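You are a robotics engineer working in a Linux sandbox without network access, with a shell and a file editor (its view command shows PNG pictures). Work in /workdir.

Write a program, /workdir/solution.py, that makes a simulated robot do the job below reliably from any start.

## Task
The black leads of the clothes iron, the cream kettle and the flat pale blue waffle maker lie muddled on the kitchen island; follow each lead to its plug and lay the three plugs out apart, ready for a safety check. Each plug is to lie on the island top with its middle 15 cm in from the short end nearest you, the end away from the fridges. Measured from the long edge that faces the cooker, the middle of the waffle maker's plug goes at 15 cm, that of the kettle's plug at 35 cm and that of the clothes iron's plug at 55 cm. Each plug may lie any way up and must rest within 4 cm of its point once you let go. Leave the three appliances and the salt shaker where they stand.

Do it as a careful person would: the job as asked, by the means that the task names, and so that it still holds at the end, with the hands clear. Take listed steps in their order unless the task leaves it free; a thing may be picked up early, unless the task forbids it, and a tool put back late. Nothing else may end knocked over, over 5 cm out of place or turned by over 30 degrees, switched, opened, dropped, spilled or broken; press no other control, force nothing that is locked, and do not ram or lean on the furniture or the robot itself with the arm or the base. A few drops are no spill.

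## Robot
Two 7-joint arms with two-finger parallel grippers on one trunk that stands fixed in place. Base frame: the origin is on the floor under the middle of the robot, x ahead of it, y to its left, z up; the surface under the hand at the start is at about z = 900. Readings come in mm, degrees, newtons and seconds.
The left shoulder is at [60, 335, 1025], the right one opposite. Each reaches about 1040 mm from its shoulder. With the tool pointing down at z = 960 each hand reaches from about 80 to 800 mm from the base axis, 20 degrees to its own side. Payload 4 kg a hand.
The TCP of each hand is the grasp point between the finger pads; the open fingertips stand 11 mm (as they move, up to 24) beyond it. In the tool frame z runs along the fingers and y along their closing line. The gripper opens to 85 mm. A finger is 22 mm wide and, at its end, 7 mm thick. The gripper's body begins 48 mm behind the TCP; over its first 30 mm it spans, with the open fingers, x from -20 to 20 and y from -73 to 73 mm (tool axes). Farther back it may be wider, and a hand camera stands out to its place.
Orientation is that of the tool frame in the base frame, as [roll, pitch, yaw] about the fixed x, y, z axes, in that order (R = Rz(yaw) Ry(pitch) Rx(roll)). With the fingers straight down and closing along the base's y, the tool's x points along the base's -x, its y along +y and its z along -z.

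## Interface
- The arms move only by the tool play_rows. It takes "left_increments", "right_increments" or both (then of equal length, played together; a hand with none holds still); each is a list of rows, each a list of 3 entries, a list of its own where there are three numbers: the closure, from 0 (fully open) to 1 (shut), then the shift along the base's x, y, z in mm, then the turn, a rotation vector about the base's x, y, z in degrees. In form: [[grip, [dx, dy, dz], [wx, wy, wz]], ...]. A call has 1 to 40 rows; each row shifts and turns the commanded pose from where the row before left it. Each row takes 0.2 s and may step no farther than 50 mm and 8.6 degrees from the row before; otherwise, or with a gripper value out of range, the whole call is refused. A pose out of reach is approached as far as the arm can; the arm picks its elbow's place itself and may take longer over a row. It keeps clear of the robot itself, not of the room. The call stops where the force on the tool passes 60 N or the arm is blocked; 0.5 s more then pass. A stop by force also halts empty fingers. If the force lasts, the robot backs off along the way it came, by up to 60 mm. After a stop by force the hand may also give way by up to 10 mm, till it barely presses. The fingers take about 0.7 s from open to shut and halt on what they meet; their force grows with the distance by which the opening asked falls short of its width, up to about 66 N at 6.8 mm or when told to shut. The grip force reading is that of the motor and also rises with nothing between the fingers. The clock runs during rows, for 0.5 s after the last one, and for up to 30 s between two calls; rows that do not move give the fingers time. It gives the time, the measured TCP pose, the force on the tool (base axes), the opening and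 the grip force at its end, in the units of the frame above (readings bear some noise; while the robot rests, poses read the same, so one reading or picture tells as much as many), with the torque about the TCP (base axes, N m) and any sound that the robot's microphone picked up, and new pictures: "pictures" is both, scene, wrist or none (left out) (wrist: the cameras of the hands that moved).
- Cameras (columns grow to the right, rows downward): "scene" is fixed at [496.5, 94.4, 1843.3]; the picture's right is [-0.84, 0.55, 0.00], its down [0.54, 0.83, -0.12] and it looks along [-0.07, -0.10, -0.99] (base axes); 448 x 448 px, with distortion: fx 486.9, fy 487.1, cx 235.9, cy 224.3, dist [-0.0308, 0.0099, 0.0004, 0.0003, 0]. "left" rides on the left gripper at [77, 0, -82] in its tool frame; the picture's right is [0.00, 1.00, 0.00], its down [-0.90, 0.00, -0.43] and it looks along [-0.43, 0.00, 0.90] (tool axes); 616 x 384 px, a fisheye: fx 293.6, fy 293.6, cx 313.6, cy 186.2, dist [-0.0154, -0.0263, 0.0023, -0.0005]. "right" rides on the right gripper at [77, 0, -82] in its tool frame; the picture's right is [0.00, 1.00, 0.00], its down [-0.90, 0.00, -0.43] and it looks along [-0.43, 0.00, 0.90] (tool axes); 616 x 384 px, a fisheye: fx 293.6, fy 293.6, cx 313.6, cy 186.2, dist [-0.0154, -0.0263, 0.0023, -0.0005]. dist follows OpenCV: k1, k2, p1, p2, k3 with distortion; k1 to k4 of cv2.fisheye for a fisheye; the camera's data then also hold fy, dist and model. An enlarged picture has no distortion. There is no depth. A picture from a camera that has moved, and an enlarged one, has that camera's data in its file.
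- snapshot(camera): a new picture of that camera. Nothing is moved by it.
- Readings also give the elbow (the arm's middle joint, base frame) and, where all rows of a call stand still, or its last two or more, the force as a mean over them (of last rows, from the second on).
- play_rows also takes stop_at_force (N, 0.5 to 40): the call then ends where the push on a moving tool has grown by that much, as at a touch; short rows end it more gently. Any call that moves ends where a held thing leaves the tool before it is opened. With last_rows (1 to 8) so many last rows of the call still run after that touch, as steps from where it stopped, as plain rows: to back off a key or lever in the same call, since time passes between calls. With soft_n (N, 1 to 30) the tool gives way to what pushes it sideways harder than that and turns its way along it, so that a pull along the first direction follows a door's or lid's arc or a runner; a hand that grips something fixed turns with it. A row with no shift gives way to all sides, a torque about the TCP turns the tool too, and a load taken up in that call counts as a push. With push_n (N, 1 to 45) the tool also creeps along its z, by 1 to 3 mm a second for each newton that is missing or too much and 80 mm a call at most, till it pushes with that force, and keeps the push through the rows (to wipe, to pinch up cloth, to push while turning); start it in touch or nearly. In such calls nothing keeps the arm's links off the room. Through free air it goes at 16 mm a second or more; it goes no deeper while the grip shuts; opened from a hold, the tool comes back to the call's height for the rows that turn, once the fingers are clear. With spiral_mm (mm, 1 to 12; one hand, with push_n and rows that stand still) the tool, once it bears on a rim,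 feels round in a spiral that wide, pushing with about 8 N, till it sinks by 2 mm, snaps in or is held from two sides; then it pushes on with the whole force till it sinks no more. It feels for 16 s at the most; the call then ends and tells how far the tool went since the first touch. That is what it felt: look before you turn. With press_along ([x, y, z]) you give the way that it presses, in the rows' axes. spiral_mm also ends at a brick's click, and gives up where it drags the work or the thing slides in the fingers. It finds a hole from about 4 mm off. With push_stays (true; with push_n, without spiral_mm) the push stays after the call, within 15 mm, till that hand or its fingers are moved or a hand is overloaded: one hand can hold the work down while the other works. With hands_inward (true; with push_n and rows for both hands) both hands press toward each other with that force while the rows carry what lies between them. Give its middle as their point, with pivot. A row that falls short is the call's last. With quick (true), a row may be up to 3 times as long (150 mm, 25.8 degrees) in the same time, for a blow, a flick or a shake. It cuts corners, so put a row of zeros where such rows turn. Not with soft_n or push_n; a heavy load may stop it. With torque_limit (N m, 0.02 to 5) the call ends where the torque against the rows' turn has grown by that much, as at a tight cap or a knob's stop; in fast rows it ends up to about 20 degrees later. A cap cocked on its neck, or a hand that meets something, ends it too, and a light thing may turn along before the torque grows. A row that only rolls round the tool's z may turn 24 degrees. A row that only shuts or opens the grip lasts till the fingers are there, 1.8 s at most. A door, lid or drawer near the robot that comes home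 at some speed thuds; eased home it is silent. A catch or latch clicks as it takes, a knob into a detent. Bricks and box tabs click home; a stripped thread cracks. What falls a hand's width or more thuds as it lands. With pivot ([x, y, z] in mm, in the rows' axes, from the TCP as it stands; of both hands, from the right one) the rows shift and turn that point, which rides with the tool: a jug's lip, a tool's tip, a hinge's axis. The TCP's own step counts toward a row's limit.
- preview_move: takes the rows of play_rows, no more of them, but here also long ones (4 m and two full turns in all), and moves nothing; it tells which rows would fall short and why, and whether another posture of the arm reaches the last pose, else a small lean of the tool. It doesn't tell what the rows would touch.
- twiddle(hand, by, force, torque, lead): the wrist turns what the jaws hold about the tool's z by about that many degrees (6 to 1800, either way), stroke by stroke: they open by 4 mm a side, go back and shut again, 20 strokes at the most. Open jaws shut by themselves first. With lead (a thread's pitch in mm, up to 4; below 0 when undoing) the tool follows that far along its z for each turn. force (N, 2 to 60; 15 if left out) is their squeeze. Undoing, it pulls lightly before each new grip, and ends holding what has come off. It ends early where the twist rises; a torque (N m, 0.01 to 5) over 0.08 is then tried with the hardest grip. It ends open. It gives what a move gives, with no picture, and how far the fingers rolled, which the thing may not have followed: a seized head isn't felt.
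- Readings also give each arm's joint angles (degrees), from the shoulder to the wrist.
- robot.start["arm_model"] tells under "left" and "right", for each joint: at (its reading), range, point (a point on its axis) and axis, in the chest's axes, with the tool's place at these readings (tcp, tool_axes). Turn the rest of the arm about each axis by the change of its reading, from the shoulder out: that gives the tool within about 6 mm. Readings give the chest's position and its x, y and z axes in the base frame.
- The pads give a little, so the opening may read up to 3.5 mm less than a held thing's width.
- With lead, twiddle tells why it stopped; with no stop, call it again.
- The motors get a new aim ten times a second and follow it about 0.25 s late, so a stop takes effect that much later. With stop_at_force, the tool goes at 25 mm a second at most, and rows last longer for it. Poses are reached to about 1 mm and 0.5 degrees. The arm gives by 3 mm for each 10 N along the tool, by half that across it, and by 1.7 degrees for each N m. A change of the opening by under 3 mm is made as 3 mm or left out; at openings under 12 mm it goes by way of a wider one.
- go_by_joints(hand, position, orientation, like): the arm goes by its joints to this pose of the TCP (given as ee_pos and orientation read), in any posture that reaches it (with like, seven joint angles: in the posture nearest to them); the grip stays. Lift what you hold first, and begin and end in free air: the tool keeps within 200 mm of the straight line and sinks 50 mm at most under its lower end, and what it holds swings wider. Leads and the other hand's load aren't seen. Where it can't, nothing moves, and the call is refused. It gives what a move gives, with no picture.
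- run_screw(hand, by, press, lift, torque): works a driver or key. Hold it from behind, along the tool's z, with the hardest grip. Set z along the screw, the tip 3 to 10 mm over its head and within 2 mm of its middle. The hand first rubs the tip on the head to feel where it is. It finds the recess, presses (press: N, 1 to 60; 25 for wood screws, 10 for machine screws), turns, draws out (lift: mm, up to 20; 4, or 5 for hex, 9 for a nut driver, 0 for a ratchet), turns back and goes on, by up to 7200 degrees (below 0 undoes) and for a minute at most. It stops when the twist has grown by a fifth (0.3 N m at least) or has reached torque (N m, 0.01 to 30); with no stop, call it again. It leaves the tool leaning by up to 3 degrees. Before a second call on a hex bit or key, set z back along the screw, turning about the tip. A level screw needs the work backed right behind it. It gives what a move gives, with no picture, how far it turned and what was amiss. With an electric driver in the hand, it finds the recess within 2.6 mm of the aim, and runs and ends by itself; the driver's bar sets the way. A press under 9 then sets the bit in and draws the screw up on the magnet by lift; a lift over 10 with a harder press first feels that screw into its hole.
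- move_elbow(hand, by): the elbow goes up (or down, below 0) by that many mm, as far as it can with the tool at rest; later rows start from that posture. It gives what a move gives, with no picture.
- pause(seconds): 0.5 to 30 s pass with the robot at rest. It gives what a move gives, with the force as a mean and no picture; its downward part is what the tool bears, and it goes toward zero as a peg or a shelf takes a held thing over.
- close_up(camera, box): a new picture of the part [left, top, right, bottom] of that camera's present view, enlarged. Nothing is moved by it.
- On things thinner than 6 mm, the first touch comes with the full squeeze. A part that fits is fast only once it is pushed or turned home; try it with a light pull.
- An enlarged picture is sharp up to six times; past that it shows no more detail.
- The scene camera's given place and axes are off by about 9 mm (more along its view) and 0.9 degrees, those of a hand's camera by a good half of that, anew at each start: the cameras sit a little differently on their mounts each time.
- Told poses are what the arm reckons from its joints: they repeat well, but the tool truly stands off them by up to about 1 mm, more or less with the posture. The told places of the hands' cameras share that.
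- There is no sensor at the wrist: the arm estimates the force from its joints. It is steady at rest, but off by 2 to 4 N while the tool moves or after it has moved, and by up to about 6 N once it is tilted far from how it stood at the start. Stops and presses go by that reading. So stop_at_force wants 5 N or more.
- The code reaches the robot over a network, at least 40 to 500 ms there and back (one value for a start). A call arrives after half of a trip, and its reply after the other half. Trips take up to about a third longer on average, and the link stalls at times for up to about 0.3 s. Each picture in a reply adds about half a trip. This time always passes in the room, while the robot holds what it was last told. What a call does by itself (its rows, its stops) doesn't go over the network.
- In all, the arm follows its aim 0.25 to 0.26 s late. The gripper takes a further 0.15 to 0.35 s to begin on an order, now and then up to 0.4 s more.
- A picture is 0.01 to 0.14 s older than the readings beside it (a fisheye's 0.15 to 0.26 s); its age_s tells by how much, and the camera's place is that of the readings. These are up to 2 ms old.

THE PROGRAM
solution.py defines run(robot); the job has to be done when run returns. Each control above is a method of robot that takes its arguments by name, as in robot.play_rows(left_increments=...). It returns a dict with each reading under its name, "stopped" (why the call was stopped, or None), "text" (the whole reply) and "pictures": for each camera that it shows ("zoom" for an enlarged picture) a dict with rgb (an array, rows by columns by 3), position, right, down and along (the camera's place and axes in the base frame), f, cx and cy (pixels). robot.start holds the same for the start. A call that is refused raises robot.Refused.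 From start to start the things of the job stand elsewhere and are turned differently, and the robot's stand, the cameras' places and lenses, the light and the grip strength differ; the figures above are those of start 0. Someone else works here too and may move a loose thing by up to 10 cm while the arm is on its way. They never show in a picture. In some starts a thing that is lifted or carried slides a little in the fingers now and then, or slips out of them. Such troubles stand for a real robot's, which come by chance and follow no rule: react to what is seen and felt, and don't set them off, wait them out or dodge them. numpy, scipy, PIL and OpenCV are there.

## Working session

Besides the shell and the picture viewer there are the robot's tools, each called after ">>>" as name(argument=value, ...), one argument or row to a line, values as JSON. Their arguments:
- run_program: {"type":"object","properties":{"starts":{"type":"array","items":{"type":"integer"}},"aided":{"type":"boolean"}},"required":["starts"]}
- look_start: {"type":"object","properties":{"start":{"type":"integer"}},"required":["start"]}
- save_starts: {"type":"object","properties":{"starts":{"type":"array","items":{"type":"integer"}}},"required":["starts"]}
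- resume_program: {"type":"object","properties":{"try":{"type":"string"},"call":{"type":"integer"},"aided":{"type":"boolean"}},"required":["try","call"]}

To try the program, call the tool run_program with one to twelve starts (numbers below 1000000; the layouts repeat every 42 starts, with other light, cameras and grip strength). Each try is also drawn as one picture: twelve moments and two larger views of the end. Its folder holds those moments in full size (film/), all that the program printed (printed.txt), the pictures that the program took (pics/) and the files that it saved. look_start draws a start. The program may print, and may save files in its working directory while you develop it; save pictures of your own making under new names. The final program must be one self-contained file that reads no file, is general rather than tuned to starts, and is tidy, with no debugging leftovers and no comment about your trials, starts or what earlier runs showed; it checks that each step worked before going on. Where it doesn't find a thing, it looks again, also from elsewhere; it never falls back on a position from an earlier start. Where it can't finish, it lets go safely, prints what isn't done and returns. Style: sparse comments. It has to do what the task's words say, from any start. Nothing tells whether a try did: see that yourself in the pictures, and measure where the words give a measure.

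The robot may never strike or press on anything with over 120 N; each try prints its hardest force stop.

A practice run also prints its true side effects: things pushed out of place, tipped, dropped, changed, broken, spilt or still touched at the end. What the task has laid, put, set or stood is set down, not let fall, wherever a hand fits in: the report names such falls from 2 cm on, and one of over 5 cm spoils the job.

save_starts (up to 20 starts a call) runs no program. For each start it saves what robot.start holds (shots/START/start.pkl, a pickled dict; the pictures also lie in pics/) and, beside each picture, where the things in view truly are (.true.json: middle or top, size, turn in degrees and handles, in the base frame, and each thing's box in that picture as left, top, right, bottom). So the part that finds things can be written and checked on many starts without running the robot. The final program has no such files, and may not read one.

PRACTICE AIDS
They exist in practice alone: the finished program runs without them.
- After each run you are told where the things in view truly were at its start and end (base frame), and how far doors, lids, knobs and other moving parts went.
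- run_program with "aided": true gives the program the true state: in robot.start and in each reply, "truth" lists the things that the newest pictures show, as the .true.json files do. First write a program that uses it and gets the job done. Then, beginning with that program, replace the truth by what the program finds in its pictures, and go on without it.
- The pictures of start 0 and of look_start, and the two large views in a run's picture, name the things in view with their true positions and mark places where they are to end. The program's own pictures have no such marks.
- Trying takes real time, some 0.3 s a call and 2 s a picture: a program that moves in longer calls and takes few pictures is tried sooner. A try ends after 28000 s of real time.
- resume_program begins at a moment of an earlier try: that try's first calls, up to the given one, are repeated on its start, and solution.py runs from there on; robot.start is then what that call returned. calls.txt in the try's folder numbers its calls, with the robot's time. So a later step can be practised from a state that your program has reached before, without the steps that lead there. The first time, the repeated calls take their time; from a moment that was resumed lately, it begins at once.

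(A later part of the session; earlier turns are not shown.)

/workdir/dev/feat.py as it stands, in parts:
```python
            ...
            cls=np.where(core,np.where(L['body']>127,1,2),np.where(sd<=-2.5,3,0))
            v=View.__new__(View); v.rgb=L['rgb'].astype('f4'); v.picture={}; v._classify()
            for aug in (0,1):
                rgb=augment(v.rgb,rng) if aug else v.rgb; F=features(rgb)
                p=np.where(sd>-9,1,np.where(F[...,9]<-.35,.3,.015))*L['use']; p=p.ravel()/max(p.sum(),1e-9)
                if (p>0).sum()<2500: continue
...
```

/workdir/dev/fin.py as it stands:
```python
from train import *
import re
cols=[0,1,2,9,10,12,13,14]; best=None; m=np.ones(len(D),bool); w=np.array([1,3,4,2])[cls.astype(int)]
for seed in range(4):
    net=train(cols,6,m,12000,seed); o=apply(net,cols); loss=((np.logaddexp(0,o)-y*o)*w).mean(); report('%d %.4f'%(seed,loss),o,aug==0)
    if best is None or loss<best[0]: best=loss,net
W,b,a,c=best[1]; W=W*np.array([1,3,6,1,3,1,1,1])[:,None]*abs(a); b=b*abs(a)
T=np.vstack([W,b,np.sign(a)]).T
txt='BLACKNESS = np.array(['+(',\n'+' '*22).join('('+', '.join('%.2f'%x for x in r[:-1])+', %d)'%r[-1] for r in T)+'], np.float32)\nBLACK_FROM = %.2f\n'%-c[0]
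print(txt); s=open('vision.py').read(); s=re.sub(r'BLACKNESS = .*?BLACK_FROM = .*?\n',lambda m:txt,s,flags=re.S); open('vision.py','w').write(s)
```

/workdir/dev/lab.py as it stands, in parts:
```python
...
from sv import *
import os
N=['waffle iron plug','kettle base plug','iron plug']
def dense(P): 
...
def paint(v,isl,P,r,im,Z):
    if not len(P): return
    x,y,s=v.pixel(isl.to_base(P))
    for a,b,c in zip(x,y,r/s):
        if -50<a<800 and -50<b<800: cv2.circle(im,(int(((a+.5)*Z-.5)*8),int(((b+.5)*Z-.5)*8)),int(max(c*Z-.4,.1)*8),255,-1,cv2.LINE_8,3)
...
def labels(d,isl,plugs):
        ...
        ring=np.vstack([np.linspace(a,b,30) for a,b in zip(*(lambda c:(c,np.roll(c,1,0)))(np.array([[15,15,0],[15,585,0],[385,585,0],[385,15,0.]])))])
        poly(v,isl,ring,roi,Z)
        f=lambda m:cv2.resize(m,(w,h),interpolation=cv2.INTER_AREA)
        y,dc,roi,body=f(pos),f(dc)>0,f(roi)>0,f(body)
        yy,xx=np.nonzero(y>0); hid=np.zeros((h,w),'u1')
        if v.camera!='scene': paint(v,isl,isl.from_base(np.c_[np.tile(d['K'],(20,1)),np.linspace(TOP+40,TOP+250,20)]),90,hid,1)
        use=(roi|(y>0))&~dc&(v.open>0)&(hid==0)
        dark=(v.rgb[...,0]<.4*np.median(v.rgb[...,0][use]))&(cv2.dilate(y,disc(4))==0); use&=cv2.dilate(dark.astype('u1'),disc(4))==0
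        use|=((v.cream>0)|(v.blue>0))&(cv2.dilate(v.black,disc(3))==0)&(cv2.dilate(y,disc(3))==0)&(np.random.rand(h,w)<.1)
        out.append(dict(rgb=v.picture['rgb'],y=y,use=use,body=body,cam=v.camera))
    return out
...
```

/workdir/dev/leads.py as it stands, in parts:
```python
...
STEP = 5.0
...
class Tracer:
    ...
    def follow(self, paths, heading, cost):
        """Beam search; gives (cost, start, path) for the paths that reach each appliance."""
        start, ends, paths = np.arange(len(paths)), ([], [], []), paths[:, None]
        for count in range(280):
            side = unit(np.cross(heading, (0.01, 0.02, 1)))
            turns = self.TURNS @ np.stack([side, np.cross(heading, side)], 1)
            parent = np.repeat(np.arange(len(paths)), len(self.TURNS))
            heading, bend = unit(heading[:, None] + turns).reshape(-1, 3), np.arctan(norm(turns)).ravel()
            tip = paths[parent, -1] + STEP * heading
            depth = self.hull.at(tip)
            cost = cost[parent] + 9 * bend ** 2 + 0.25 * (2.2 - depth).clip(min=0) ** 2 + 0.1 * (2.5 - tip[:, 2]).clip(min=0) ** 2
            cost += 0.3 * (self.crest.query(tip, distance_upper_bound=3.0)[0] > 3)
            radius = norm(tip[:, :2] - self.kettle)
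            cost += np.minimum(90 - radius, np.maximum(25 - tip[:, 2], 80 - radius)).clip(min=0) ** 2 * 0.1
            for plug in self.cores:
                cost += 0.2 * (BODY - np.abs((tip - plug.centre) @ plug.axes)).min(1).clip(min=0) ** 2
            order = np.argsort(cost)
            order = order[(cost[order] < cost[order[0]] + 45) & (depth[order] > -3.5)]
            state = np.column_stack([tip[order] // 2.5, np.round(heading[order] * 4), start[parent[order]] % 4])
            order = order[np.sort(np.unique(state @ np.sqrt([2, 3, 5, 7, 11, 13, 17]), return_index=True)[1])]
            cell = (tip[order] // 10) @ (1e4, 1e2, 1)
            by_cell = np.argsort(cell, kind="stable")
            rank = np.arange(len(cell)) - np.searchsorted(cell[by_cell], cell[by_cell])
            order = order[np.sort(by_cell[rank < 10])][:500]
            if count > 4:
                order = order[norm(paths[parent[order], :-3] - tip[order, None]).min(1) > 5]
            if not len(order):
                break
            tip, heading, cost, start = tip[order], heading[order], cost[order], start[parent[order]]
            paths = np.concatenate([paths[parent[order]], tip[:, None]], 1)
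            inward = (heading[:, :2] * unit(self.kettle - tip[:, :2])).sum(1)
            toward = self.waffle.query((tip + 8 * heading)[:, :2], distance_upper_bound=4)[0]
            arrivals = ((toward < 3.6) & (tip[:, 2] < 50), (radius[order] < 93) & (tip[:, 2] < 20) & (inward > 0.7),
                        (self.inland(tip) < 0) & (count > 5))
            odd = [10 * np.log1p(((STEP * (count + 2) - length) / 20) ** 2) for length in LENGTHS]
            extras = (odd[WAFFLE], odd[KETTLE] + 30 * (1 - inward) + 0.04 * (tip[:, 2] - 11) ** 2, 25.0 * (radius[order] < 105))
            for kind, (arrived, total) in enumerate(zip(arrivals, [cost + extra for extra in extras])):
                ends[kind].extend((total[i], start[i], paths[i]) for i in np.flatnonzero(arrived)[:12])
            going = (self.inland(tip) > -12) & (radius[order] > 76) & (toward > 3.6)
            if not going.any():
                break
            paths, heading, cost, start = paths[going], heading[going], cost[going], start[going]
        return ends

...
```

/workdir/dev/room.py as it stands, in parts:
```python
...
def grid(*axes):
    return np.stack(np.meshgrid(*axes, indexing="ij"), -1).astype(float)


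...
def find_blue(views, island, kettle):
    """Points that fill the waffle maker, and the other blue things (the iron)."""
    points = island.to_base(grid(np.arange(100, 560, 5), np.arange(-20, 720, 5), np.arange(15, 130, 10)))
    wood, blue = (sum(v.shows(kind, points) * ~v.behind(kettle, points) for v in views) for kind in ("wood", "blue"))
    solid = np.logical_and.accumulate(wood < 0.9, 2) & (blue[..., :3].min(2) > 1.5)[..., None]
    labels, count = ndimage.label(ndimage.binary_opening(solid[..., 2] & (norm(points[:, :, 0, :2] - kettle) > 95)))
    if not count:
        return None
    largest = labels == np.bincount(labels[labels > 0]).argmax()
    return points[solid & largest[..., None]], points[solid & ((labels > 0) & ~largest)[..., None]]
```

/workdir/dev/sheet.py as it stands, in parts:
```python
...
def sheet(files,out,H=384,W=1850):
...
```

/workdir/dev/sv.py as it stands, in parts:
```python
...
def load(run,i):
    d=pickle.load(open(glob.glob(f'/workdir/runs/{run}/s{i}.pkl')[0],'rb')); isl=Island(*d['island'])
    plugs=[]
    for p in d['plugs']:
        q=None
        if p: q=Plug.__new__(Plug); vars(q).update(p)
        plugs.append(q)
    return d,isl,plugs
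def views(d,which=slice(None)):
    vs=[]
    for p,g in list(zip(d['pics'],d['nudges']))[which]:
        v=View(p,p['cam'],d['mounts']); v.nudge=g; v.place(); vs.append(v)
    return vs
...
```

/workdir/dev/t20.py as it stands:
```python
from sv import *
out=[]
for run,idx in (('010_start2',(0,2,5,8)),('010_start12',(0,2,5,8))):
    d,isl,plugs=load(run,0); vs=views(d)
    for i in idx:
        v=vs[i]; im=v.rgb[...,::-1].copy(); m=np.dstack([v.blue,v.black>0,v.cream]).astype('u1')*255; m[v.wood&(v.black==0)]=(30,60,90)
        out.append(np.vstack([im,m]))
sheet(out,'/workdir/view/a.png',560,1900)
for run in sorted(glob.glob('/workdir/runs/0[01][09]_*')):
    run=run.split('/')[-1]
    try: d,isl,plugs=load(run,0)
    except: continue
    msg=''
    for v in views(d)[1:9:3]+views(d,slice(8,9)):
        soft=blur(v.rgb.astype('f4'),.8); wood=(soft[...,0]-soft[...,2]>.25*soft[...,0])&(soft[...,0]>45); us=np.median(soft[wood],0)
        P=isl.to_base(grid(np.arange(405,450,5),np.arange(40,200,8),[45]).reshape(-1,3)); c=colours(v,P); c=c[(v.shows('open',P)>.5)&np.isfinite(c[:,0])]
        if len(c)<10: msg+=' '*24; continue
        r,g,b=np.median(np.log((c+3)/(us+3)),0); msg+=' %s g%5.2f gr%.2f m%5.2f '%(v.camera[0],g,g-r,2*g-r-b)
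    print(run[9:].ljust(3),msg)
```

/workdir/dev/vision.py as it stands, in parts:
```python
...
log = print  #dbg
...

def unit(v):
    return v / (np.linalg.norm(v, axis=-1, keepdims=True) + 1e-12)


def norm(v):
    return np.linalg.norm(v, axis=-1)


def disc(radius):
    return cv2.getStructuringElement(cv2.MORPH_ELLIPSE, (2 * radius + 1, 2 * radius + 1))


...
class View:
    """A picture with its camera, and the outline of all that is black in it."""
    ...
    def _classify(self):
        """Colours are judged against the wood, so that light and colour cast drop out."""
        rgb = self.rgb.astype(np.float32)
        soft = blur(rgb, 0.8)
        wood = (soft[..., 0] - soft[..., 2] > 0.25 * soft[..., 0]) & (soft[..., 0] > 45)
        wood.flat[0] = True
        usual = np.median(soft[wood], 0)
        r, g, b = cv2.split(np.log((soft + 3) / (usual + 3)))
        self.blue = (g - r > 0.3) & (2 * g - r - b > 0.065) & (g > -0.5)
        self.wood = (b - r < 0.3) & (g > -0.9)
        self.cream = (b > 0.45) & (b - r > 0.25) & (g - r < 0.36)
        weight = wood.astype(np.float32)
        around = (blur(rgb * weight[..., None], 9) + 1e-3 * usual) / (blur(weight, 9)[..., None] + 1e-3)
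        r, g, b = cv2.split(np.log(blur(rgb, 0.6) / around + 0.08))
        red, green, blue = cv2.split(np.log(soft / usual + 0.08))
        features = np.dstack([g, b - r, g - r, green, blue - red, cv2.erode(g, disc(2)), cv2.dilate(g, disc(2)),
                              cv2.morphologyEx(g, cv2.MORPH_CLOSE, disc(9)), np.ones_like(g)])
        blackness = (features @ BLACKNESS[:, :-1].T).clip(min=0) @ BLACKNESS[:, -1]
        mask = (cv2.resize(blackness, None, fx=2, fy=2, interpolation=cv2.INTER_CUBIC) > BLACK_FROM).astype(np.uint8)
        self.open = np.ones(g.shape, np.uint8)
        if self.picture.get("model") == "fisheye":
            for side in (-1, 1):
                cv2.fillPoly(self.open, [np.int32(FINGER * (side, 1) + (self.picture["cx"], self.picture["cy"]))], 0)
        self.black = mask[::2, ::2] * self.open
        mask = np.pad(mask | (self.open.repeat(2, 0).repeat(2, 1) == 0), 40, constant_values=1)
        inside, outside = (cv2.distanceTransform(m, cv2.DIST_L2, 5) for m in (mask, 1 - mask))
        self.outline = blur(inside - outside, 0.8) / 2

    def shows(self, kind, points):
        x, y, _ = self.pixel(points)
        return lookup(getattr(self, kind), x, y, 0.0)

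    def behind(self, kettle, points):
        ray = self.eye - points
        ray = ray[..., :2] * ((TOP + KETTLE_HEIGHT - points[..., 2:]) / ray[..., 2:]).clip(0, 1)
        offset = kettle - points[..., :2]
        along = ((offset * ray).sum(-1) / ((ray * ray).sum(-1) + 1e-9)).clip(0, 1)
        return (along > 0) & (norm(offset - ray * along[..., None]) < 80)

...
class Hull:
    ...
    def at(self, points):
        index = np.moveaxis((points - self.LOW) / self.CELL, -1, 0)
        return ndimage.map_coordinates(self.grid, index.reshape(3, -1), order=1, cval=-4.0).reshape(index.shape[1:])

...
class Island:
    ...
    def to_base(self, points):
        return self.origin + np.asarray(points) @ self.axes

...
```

View /workdir/view/a.png

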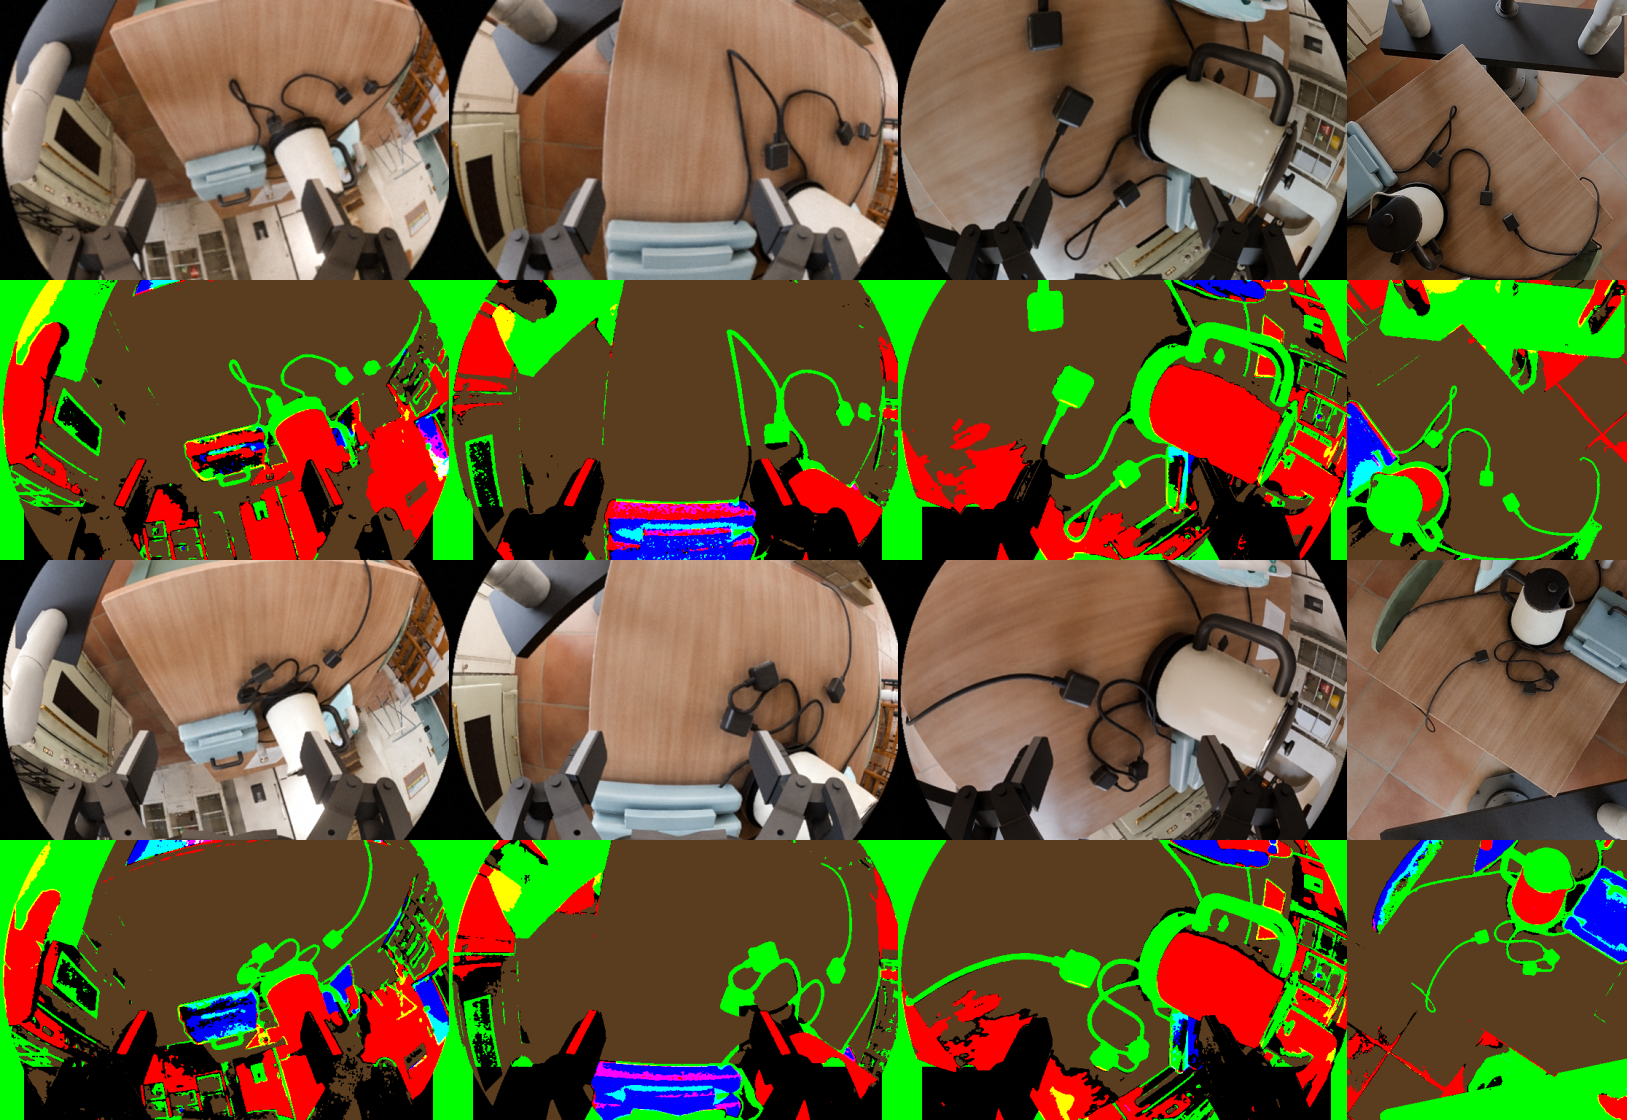

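```bash
cd /workdir/dev; cp ../runs/010_start2/solution.py old010.py; python - <<'EOF'
s=open('lab.py').read()
s=s.replace("import os\n","import os,old010\n")
a=s.index("        use|=((v.cream"); b=s.index("        out.append(dict(rgb")
s=s[:a]+'''        o=old010.View(v.picture,v.camera,v.mounts); big=np.zeros((h,w),'u1'); paint(v,isl,np.array(unsure+[p.centre for p in plugs if p]),45,big,1); paint(v,isl,rest,8,big,1)
        near=np.zeros((h,w),'u1'); paint(v,isl,d['solid'][::3],30,near,1)
        use|=(v.open>0)&(big==0)&(cv2.dilate(o.black,disc(3))==0)&(cv2.dilate(y,disc(3))==0)&(np.random.rand(h,w)<np.where(near>0,1,.15))
'''+s[b:]
open('lab.py','w').write(s)
s=open('feat.py').read()
s=s.replace("p=np.where(sd>-9,1,np.where(F[...,9]<-.35,.3,.015))*L['use']","p=np.where(sd>-9,1,np.where(v.black>0,1.5,np.where((F[...,9]<-.35)|(F[...,13]-F[...,12]>.25),.1,.015)))*L['use']").replace("v.rgb=L['rgb'].astype('f4'); v.picture={}; v._classify()","v.rgb=L['rgb'].astype('f4'); v.picture={}; v._classify()")
open('feat.py','w').write(s)
s=open('vision.py').read()
s=s.replace("self.blue = (g - r > 0.3) & (2 * g - r - b > 0.065) & (g > -0.5)","self.blue = (g - r > 0.33) & (g > -0.5)")
s=s.replace('''def norm(v):
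    return np.linalg.norm(v, axis=-1)
''','''def norm(v):
    return np.sqrt(np.einsum("...i,...i", v, v))


def unit(v):
    return v / (norm(v)[..., None] + 1e-12)
''').replace('''def unit(v):
    return v / (np.linalg.norm(v, axis=-1, keepdims=True) + 1e-12)


''','')
s=s.replace('''        along = ((offset * ray).sum(-1) / ((ray * ray).sum(-1) + 1e-9)).clip(0, 1)''','''        along = (dot(offset, ray) / (dot(ray, ray) + 1e-9)).clip(0, 1)''')
s=s.replace('''def norm(v):
    return np.sqrt(np.einsum("...i,...i", v, v))
''','''def dot(a, b):
    return np.einsum("...i,...i", a, b)


def norm(v):
    return np.sqrt(dot(v, v))
''')
open('vision.py','w').write(s)
s=open('room.py').read()
s=s.replace('''    wood, blue = (sum(v.shows(kind, points) * ~v.behind(kettle, points) for v in views) for kind in ("wood", "blue"))
    solid = np.logical_and.accumulate(wood < 0.9, 2) & (blue[..., :3].min(2) > 1.5)[..., None]
''','''    wood, blue, black = sum(np.array([v.shows(kind, points) for kind in ("wood", "blue", "black")]) * ~v.behind(kettle, points)
                            for v in views)
    solid = np.logical_and.accumulate(wood < 0.9, 2) & (blue > black.clip(min=1.5))[..., :3].all(2, keepdims=True)
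''')
s=s.replace('''    if not count:
        return None
    largest = labels == np.bincount(labels[labels > 0]).argmax()
''','''    areas = 25 * np.bincount(labels[labels > 0], minlength=1)
    log('  blue', np.sort(areas)[::-1][:3])  #dbg
    if areas.max() < 13000:
        return None
    largest = labels == areas.argmax()
''').replace("labels, count = ndimage","labels, _ = ndimage")
open('room.py','w').write(s)
s=open('leads.py').read()
s=s.replace("(total[i], start[i], paths[i]) for","(total[i], start[i], paths[i].copy()) for")
s=s.replace('''                order = order[norm(paths[parent[order], :-3] - tip[order, None]).min(1) > 5]''','''                order = order[norm(paths[parent[order], :-3] - tip[order, None]).min(1) > 5]''')
s=s.replace('''            tip = paths[parent, -1] + STEP * heading
            depth = self.hull.at(tip)
            cost = cost[parent] + 9 * bend ** 2 + 0.25 * (2.2 - depth).clip(min=0) ** 2 + 0.1 * (2.5 - tip[:, 2]).clip(min=0) ** 2
''','''            tip = paths[parent, -1] + STEP * heading
            depth = self.hull.at(tip)
            cost = cost[parent] + 9 * bend ** 2 + 0.25 * (2.2 - depth).clip(min=0) ** 2 + 0.1 * (2.5 - tip[:, 2]).clip(min=0) ** 2
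            live = np.flatnonzero((depth > -3.5) & (cost < min(cost.min() + 45, 110 + 0.8 * count)))
            parent, heading, tip, cost = parent[live], heading[live], tip[live], cost[live]
''')
s=s.replace('''            order = order[(cost[order] < cost[order[0]] + 45) & (depth[order] > -3.5)]
''','')
open('leads.py','w').write(s)
EOF
export OMP_NUM_THREADS=1 OPENBLAS_NUM_THREADS=1; (python lab.py '009*' & python lab.py '010*'; wait);  (python feat.py 0 & python feat.py 1; wait); sed -i 's/train(cols,6,m/train(cols,8,m/' fin.py; python fin.py; python t20.py >/dev/null
python -m cProfile -s tottime re1.py 010_start2 0 010_start7 3 010_start10 0 010_start12 0 1 010_start4 0 009_start0 14 009_start23 1 | head -30 | cut -c1-150
```

```text
0 0.1629                           body miss 1.87% lead miss 0.34% false 0.36% edge err 14.7%
1 0.1622                           body miss 1.97% lead miss 0.23% false 0.40% edge err 14.4%
2 0.1601                           body miss 1.71% lead miss 0.35% false 0.36% edge err 14.3%
3 0.1606                           body miss 1.83% lead miss 0.28% false 0.35% edge err 14.4%
BLACKNESS = np.array([(-5.36, -10.76, 30.04, 2.04, -2.42, 5.05, 4.56, 1.49, 1.01, -1),
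                      (3.15, -23.32, 9.23, -5.23, 19.73, 2.62, 2.68, -4.22, -1.67, -1),
                      (-1.77, 9.52, -18.05, 0.38, -5.99, 3.22, 7.33, -4.06, 0.81, -1),
                      (-3.10, 1.16, -9.43, 2.83, -6.70, 0.16, 1.80, -1.00, 3.03, 1),
                      (3.98, -5.18, -8.78, 0.44, -1.40, 4.19, -9.55, -1.82, 4.96, -1),
                      (-0.44, -9.68, 10.55, -4.05, 5.12, 3.67, -8.58, 2.57, -2.30, 1),
                      (-2.78, -1.27, 15.24, -3.32, 7.47, 0.96, 2.19, -0.97, 0.43, 1),
                      (-3.93, -1.58, 54.16, 7.57, -16.66, 1.01, -1.83, -4.61, -2.04, -1)], np.float32)
BLACK_FROM = 3.58

  blue [13500  8950  2950]
2/0 6s 289MB 2.67 margin 43 | m25 L430 e3 y-2 t15/1 | m0 L320 e1 y1 t1/4 | m0 L10 e0 y0 t7/4 
  blue [36175  8800     0]
7/3 8s 382MB 2.99 margin 41 | m39 L430 e1 y-3 t7/1 | m0 L320 e1 y-1 t9/10 | MISSING 
  blue [22500  8400     0]
10/0 6s 391MB 2.89 margin 104 | m0 L435 e2 y0 t1/3 | m61 L35 e6 y4 t31/4 BAD | m9 L240 e0 y-3 t5/10 
  blue [28950  8225     0]
12/0 15s 391MB 2.82 margin 53 | m2 L430 e0 y-2 t7/6 | m0 L325 e2 y0 t3/2 | m0 L225 e0 y-2 t9/4 
  blue [18400  8600     0]
12/1 16s 391MB 2.74 margin 115 | m1 L455 e2 y0 t18/6 | m2 L325 e2 y0 t4/2 | m0 L225 e1 y-1 t12/4 
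  blue [31500  8025  2175]
4/0 15s 398MB 2.88 margin 63 | m0 L430 e2 y4 t1/2 | m2 L320 e1 y6 t2/1 | m1 L1135 e1 y3 t9/4 
  blue [34750  8650     0]
0/14 11s 398MB 2.91 margin 13 | MISSING | m80 L320 e5 y49 t70/29 BAD | m0 L340 e1 y-2 t1/5 
  blue [22250  7700  6825]
23/1 14s 420MB 2.83 margin 109 | m0 L95 e3 y0 t9/8 BAD | m39 L320 e4 y2 t48/46 | m0 L360 e1 y0 t3/1 
         5009266 function calls (4990635 primitive calls) in 91.832 seconds

   Ordered by: internal time

   ncalls  tottime  percall  cumtime  percall filename:lineno(function)
       30   32.580    1.086   58.536    1.951 leads.py:114(follow)
    14393    9.854    0.001    9.854    0.001 {built-in method scipy.ndimage._nd_image.geometric_transform}
    92185    5.701    0.000    5.701    0.000 {method 'reduce' of 'numpy.ufunc' objects}
     6824    5.032    0.001    5.405    0.001 vision.py:70(pixel)
    61050    4.972    0.000    4.972    0.000 {built-in method numpy._core._multiarray_umath.c_einsum}
    18993    4.563    0.000    4.563    0.000 {method 'argsort' of 'numpy.ndarray' objects}
     6072    3.126    0.001    4.782    0.001 vision.py:117(behind)
       88    1.699    0.019    6.050    0.069 vision.py:85(_classify)
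      496    1.676    0.003   11.649    0.023 vision.py:220(measure)
```

View /workdir/view/a.png

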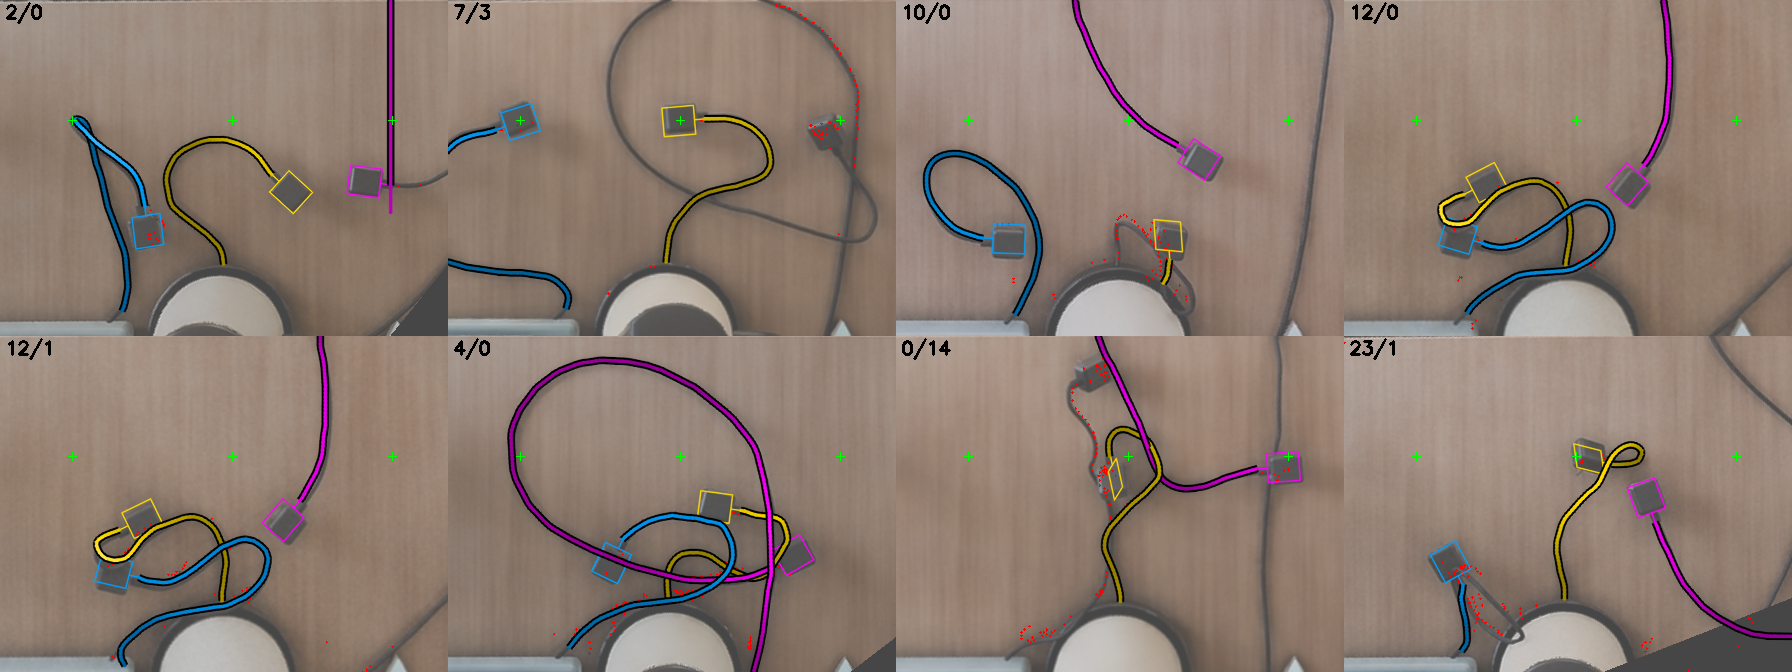

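```bash
cd /workdir/dev; python - <<'EOF'
s=open('lab.py').read()
s=s.replace("(np.random.rand(h,w)<np.where(near>0,1,.15))","(near>0)&(cv2.erode(v.rgb[...,1],disc(1))>.8*np.median(v.rgb[...,1][roi]))&(np.random.rand(h,w)<.3)")
open('lab.py','w').write(s)
s=open('feat.py').read()
s=s.replace("np.where(v.black>0,1.5,np.where((F[...,9]<-.35)|(F[...,13]-F[...,12]>.25),.1,.015))","np.where(F[...,9]<-.35,.3,np.where(F[...,13]-F[...,12]>.25,.15,.015))")
open('feat.py','w').write(s)
EOF
export OMP_NUM_THREADS=1 OPENBLAS_NUM_THREADS=1; (python lab.py '009*' & python lab.py '010*'; wait);  (python feat.py 0 & python feat.py 1; wait); python fin.py | head -4
cat > t21.py <<'EOF'
from sv import *
out=[]
for run,i in (('010_start2',0),('010_start12',1),('010_start10',0),('009_start23',1)):
    d,isl,plugs=load(run,i); vs=views(d)[:-1]; K=d['K']
    P=isl.to_base(grid(np.arange(300,560,2.5),np.arange(-20,720,2.5),[15,25,35]))
    A=sum(np.array([v.shows(k,P) for k in('blue','black','wood')])*~v.behind(K,P) for v in vs)
    out.append(np.vstack([np.clip(np.moveaxis(A[...,j],0,-1)*50,0,255).astype('u1') for j in range(3)]))
sheet(out,'/workdir/view/a.png',480,1900)
EOF
python t21.py
```

```text
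0 0.1406                           body miss 0.49% lead miss 0.17% false 0.17% edge err 13.5%
1 0.1425                           body miss 0.59% lead miss 0.18% false 0.19% edge err 13.6%
2 0.1407                           body miss 0.52% lead miss 0.20% false 0.16% edge err 13.5%
3 0.1404                           body miss 0.49% lead miss 0.18% false 0.16% edge err 13.5%Exception ignored on flushing sys.stdout:
BrokenPipeError: [Errno 32] Broken pipe
```

View /workdir/view/a.png

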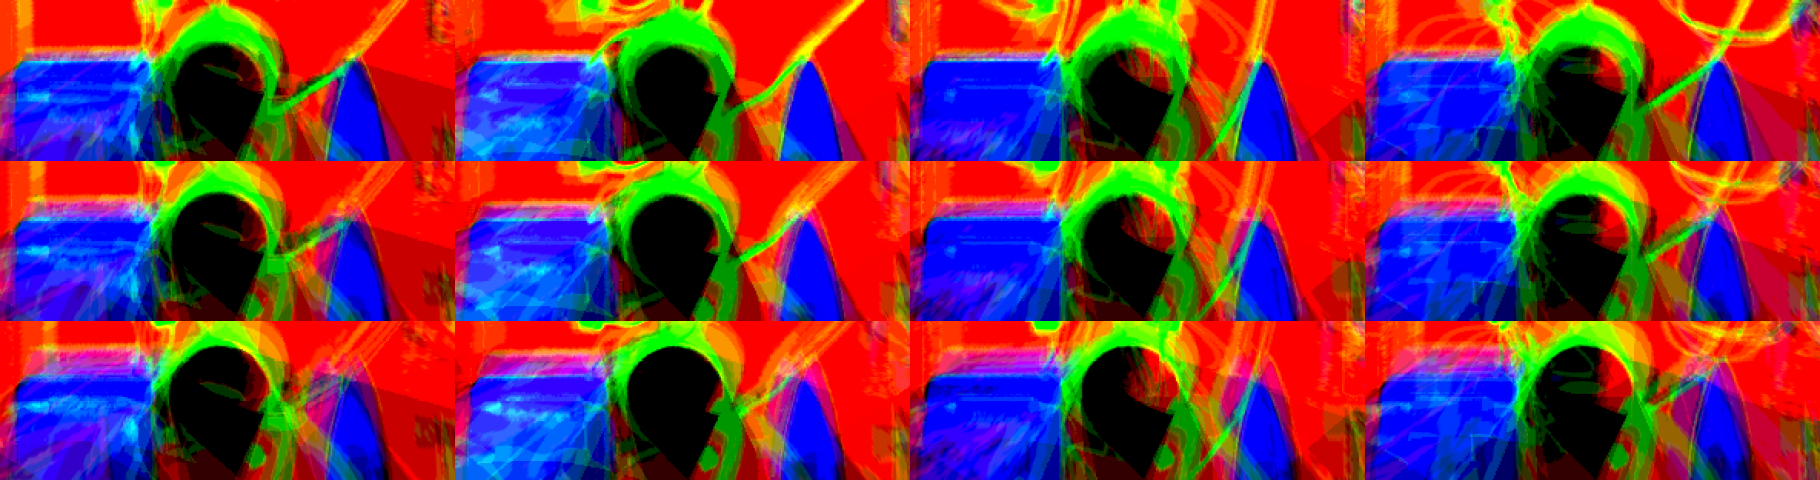

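```bash
cd /workdir; ls; ls dev; wc -l dev/*.py; ls runs | tail -30; grep -n "BLACK_FROM\|BLACKNESS" dev/vision.py | head
```

```text
dev
pics
runs
shots
solution.py
start0
view
aided1.py
aided2.py
arms.py
build.py
common.py
data.py
dbg.py
feat.py
fin.py
job.py
l2.py
lab.py
leads.py
list.py
mk.py
mont.py
old010.py
optview.py
plan.py
prep.py
re1.py
room.py
sheet.py
sv.py
t1.py
t10.py
t11.py
t12.py
t13.py
t14.py
t15.py
t16.py
t2.py
t20.py
t21.py
t3.py
t4.py
t5.py
t6.py
t7.py
t8.py
t9.py
train.py
vision.py
zs.py
   151 dev/aided1.py
   162 dev/aided2.py
   132 dev/arms.py
    13 dev/build.py
    14 dev/common.py
    16 dev/data.py
    83 dev/dbg.py
    36 dev/feat.py
    10 dev/fin.py
   283 dev/job.py
     4 dev/l2.py
    62 dev/lab.py
   209 dev/leads.py
    12 dev/list.py
    14 dev/mk.py
    11 dev/mont.py
  1245 dev/old010.py
    47 dev/optview.py
   215 dev/plan.py
    12 dev/prep.py
    30 dev/re1.py
    84 dev/room.py
    14 dev/sheet.py
    41 dev/sv.py
    18 dev/t1.py
    24 dev/t10.py
    37 dev/t11.py
    10 dev/t12.py
     8 dev/t13.py
    12 dev/t14.py
    20 dev/t15.py
    11 dev/t16.py
    15 dev/t2.py
    19 dev/t20.py
     8 dev/t21.py
    17 dev/t3.py
    27 dev/t4.py
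    16 dev/t5.py
    13 dev/t6.py
    30 dev/t7.py
    14 dev/t8.py
    20 dev/t9.py
    17 dev/train.py
   260 dev/vision.py
    13 dev/zs.py
  3509 total
004_start20
005_start0
006_start0
007_start0
007_start1
008_start22
008_start23
008_start24
008_start26
008_start29
008_start32
008_start38
008_start4
009_start0
009_start22
009_start23
009_start29
010_start1
010_start10
010_start11
010_start12
010_start2
010_start3
010_start4
010_start5
010_start6
010_start7
010_start8
010_start9
15:BLACKNESS = np.array([(1.56, -5.73, 22.41, -2.99, 6.22, 0.78, -0.50, -2.13, -2.30, 1),
23:BLACK_FROM = 0.16
102:        blackness = (features @ BLACKNESS[:, :-1].T).clip(min=0) @ BLACKNESS[:, -1]
103:        mask = (cv2.resize(blackness, None, fx=2, fy=2, interpolation=cv2.INTER_CUBIC) > BLACK_FROM).astype(np.uint8)
```

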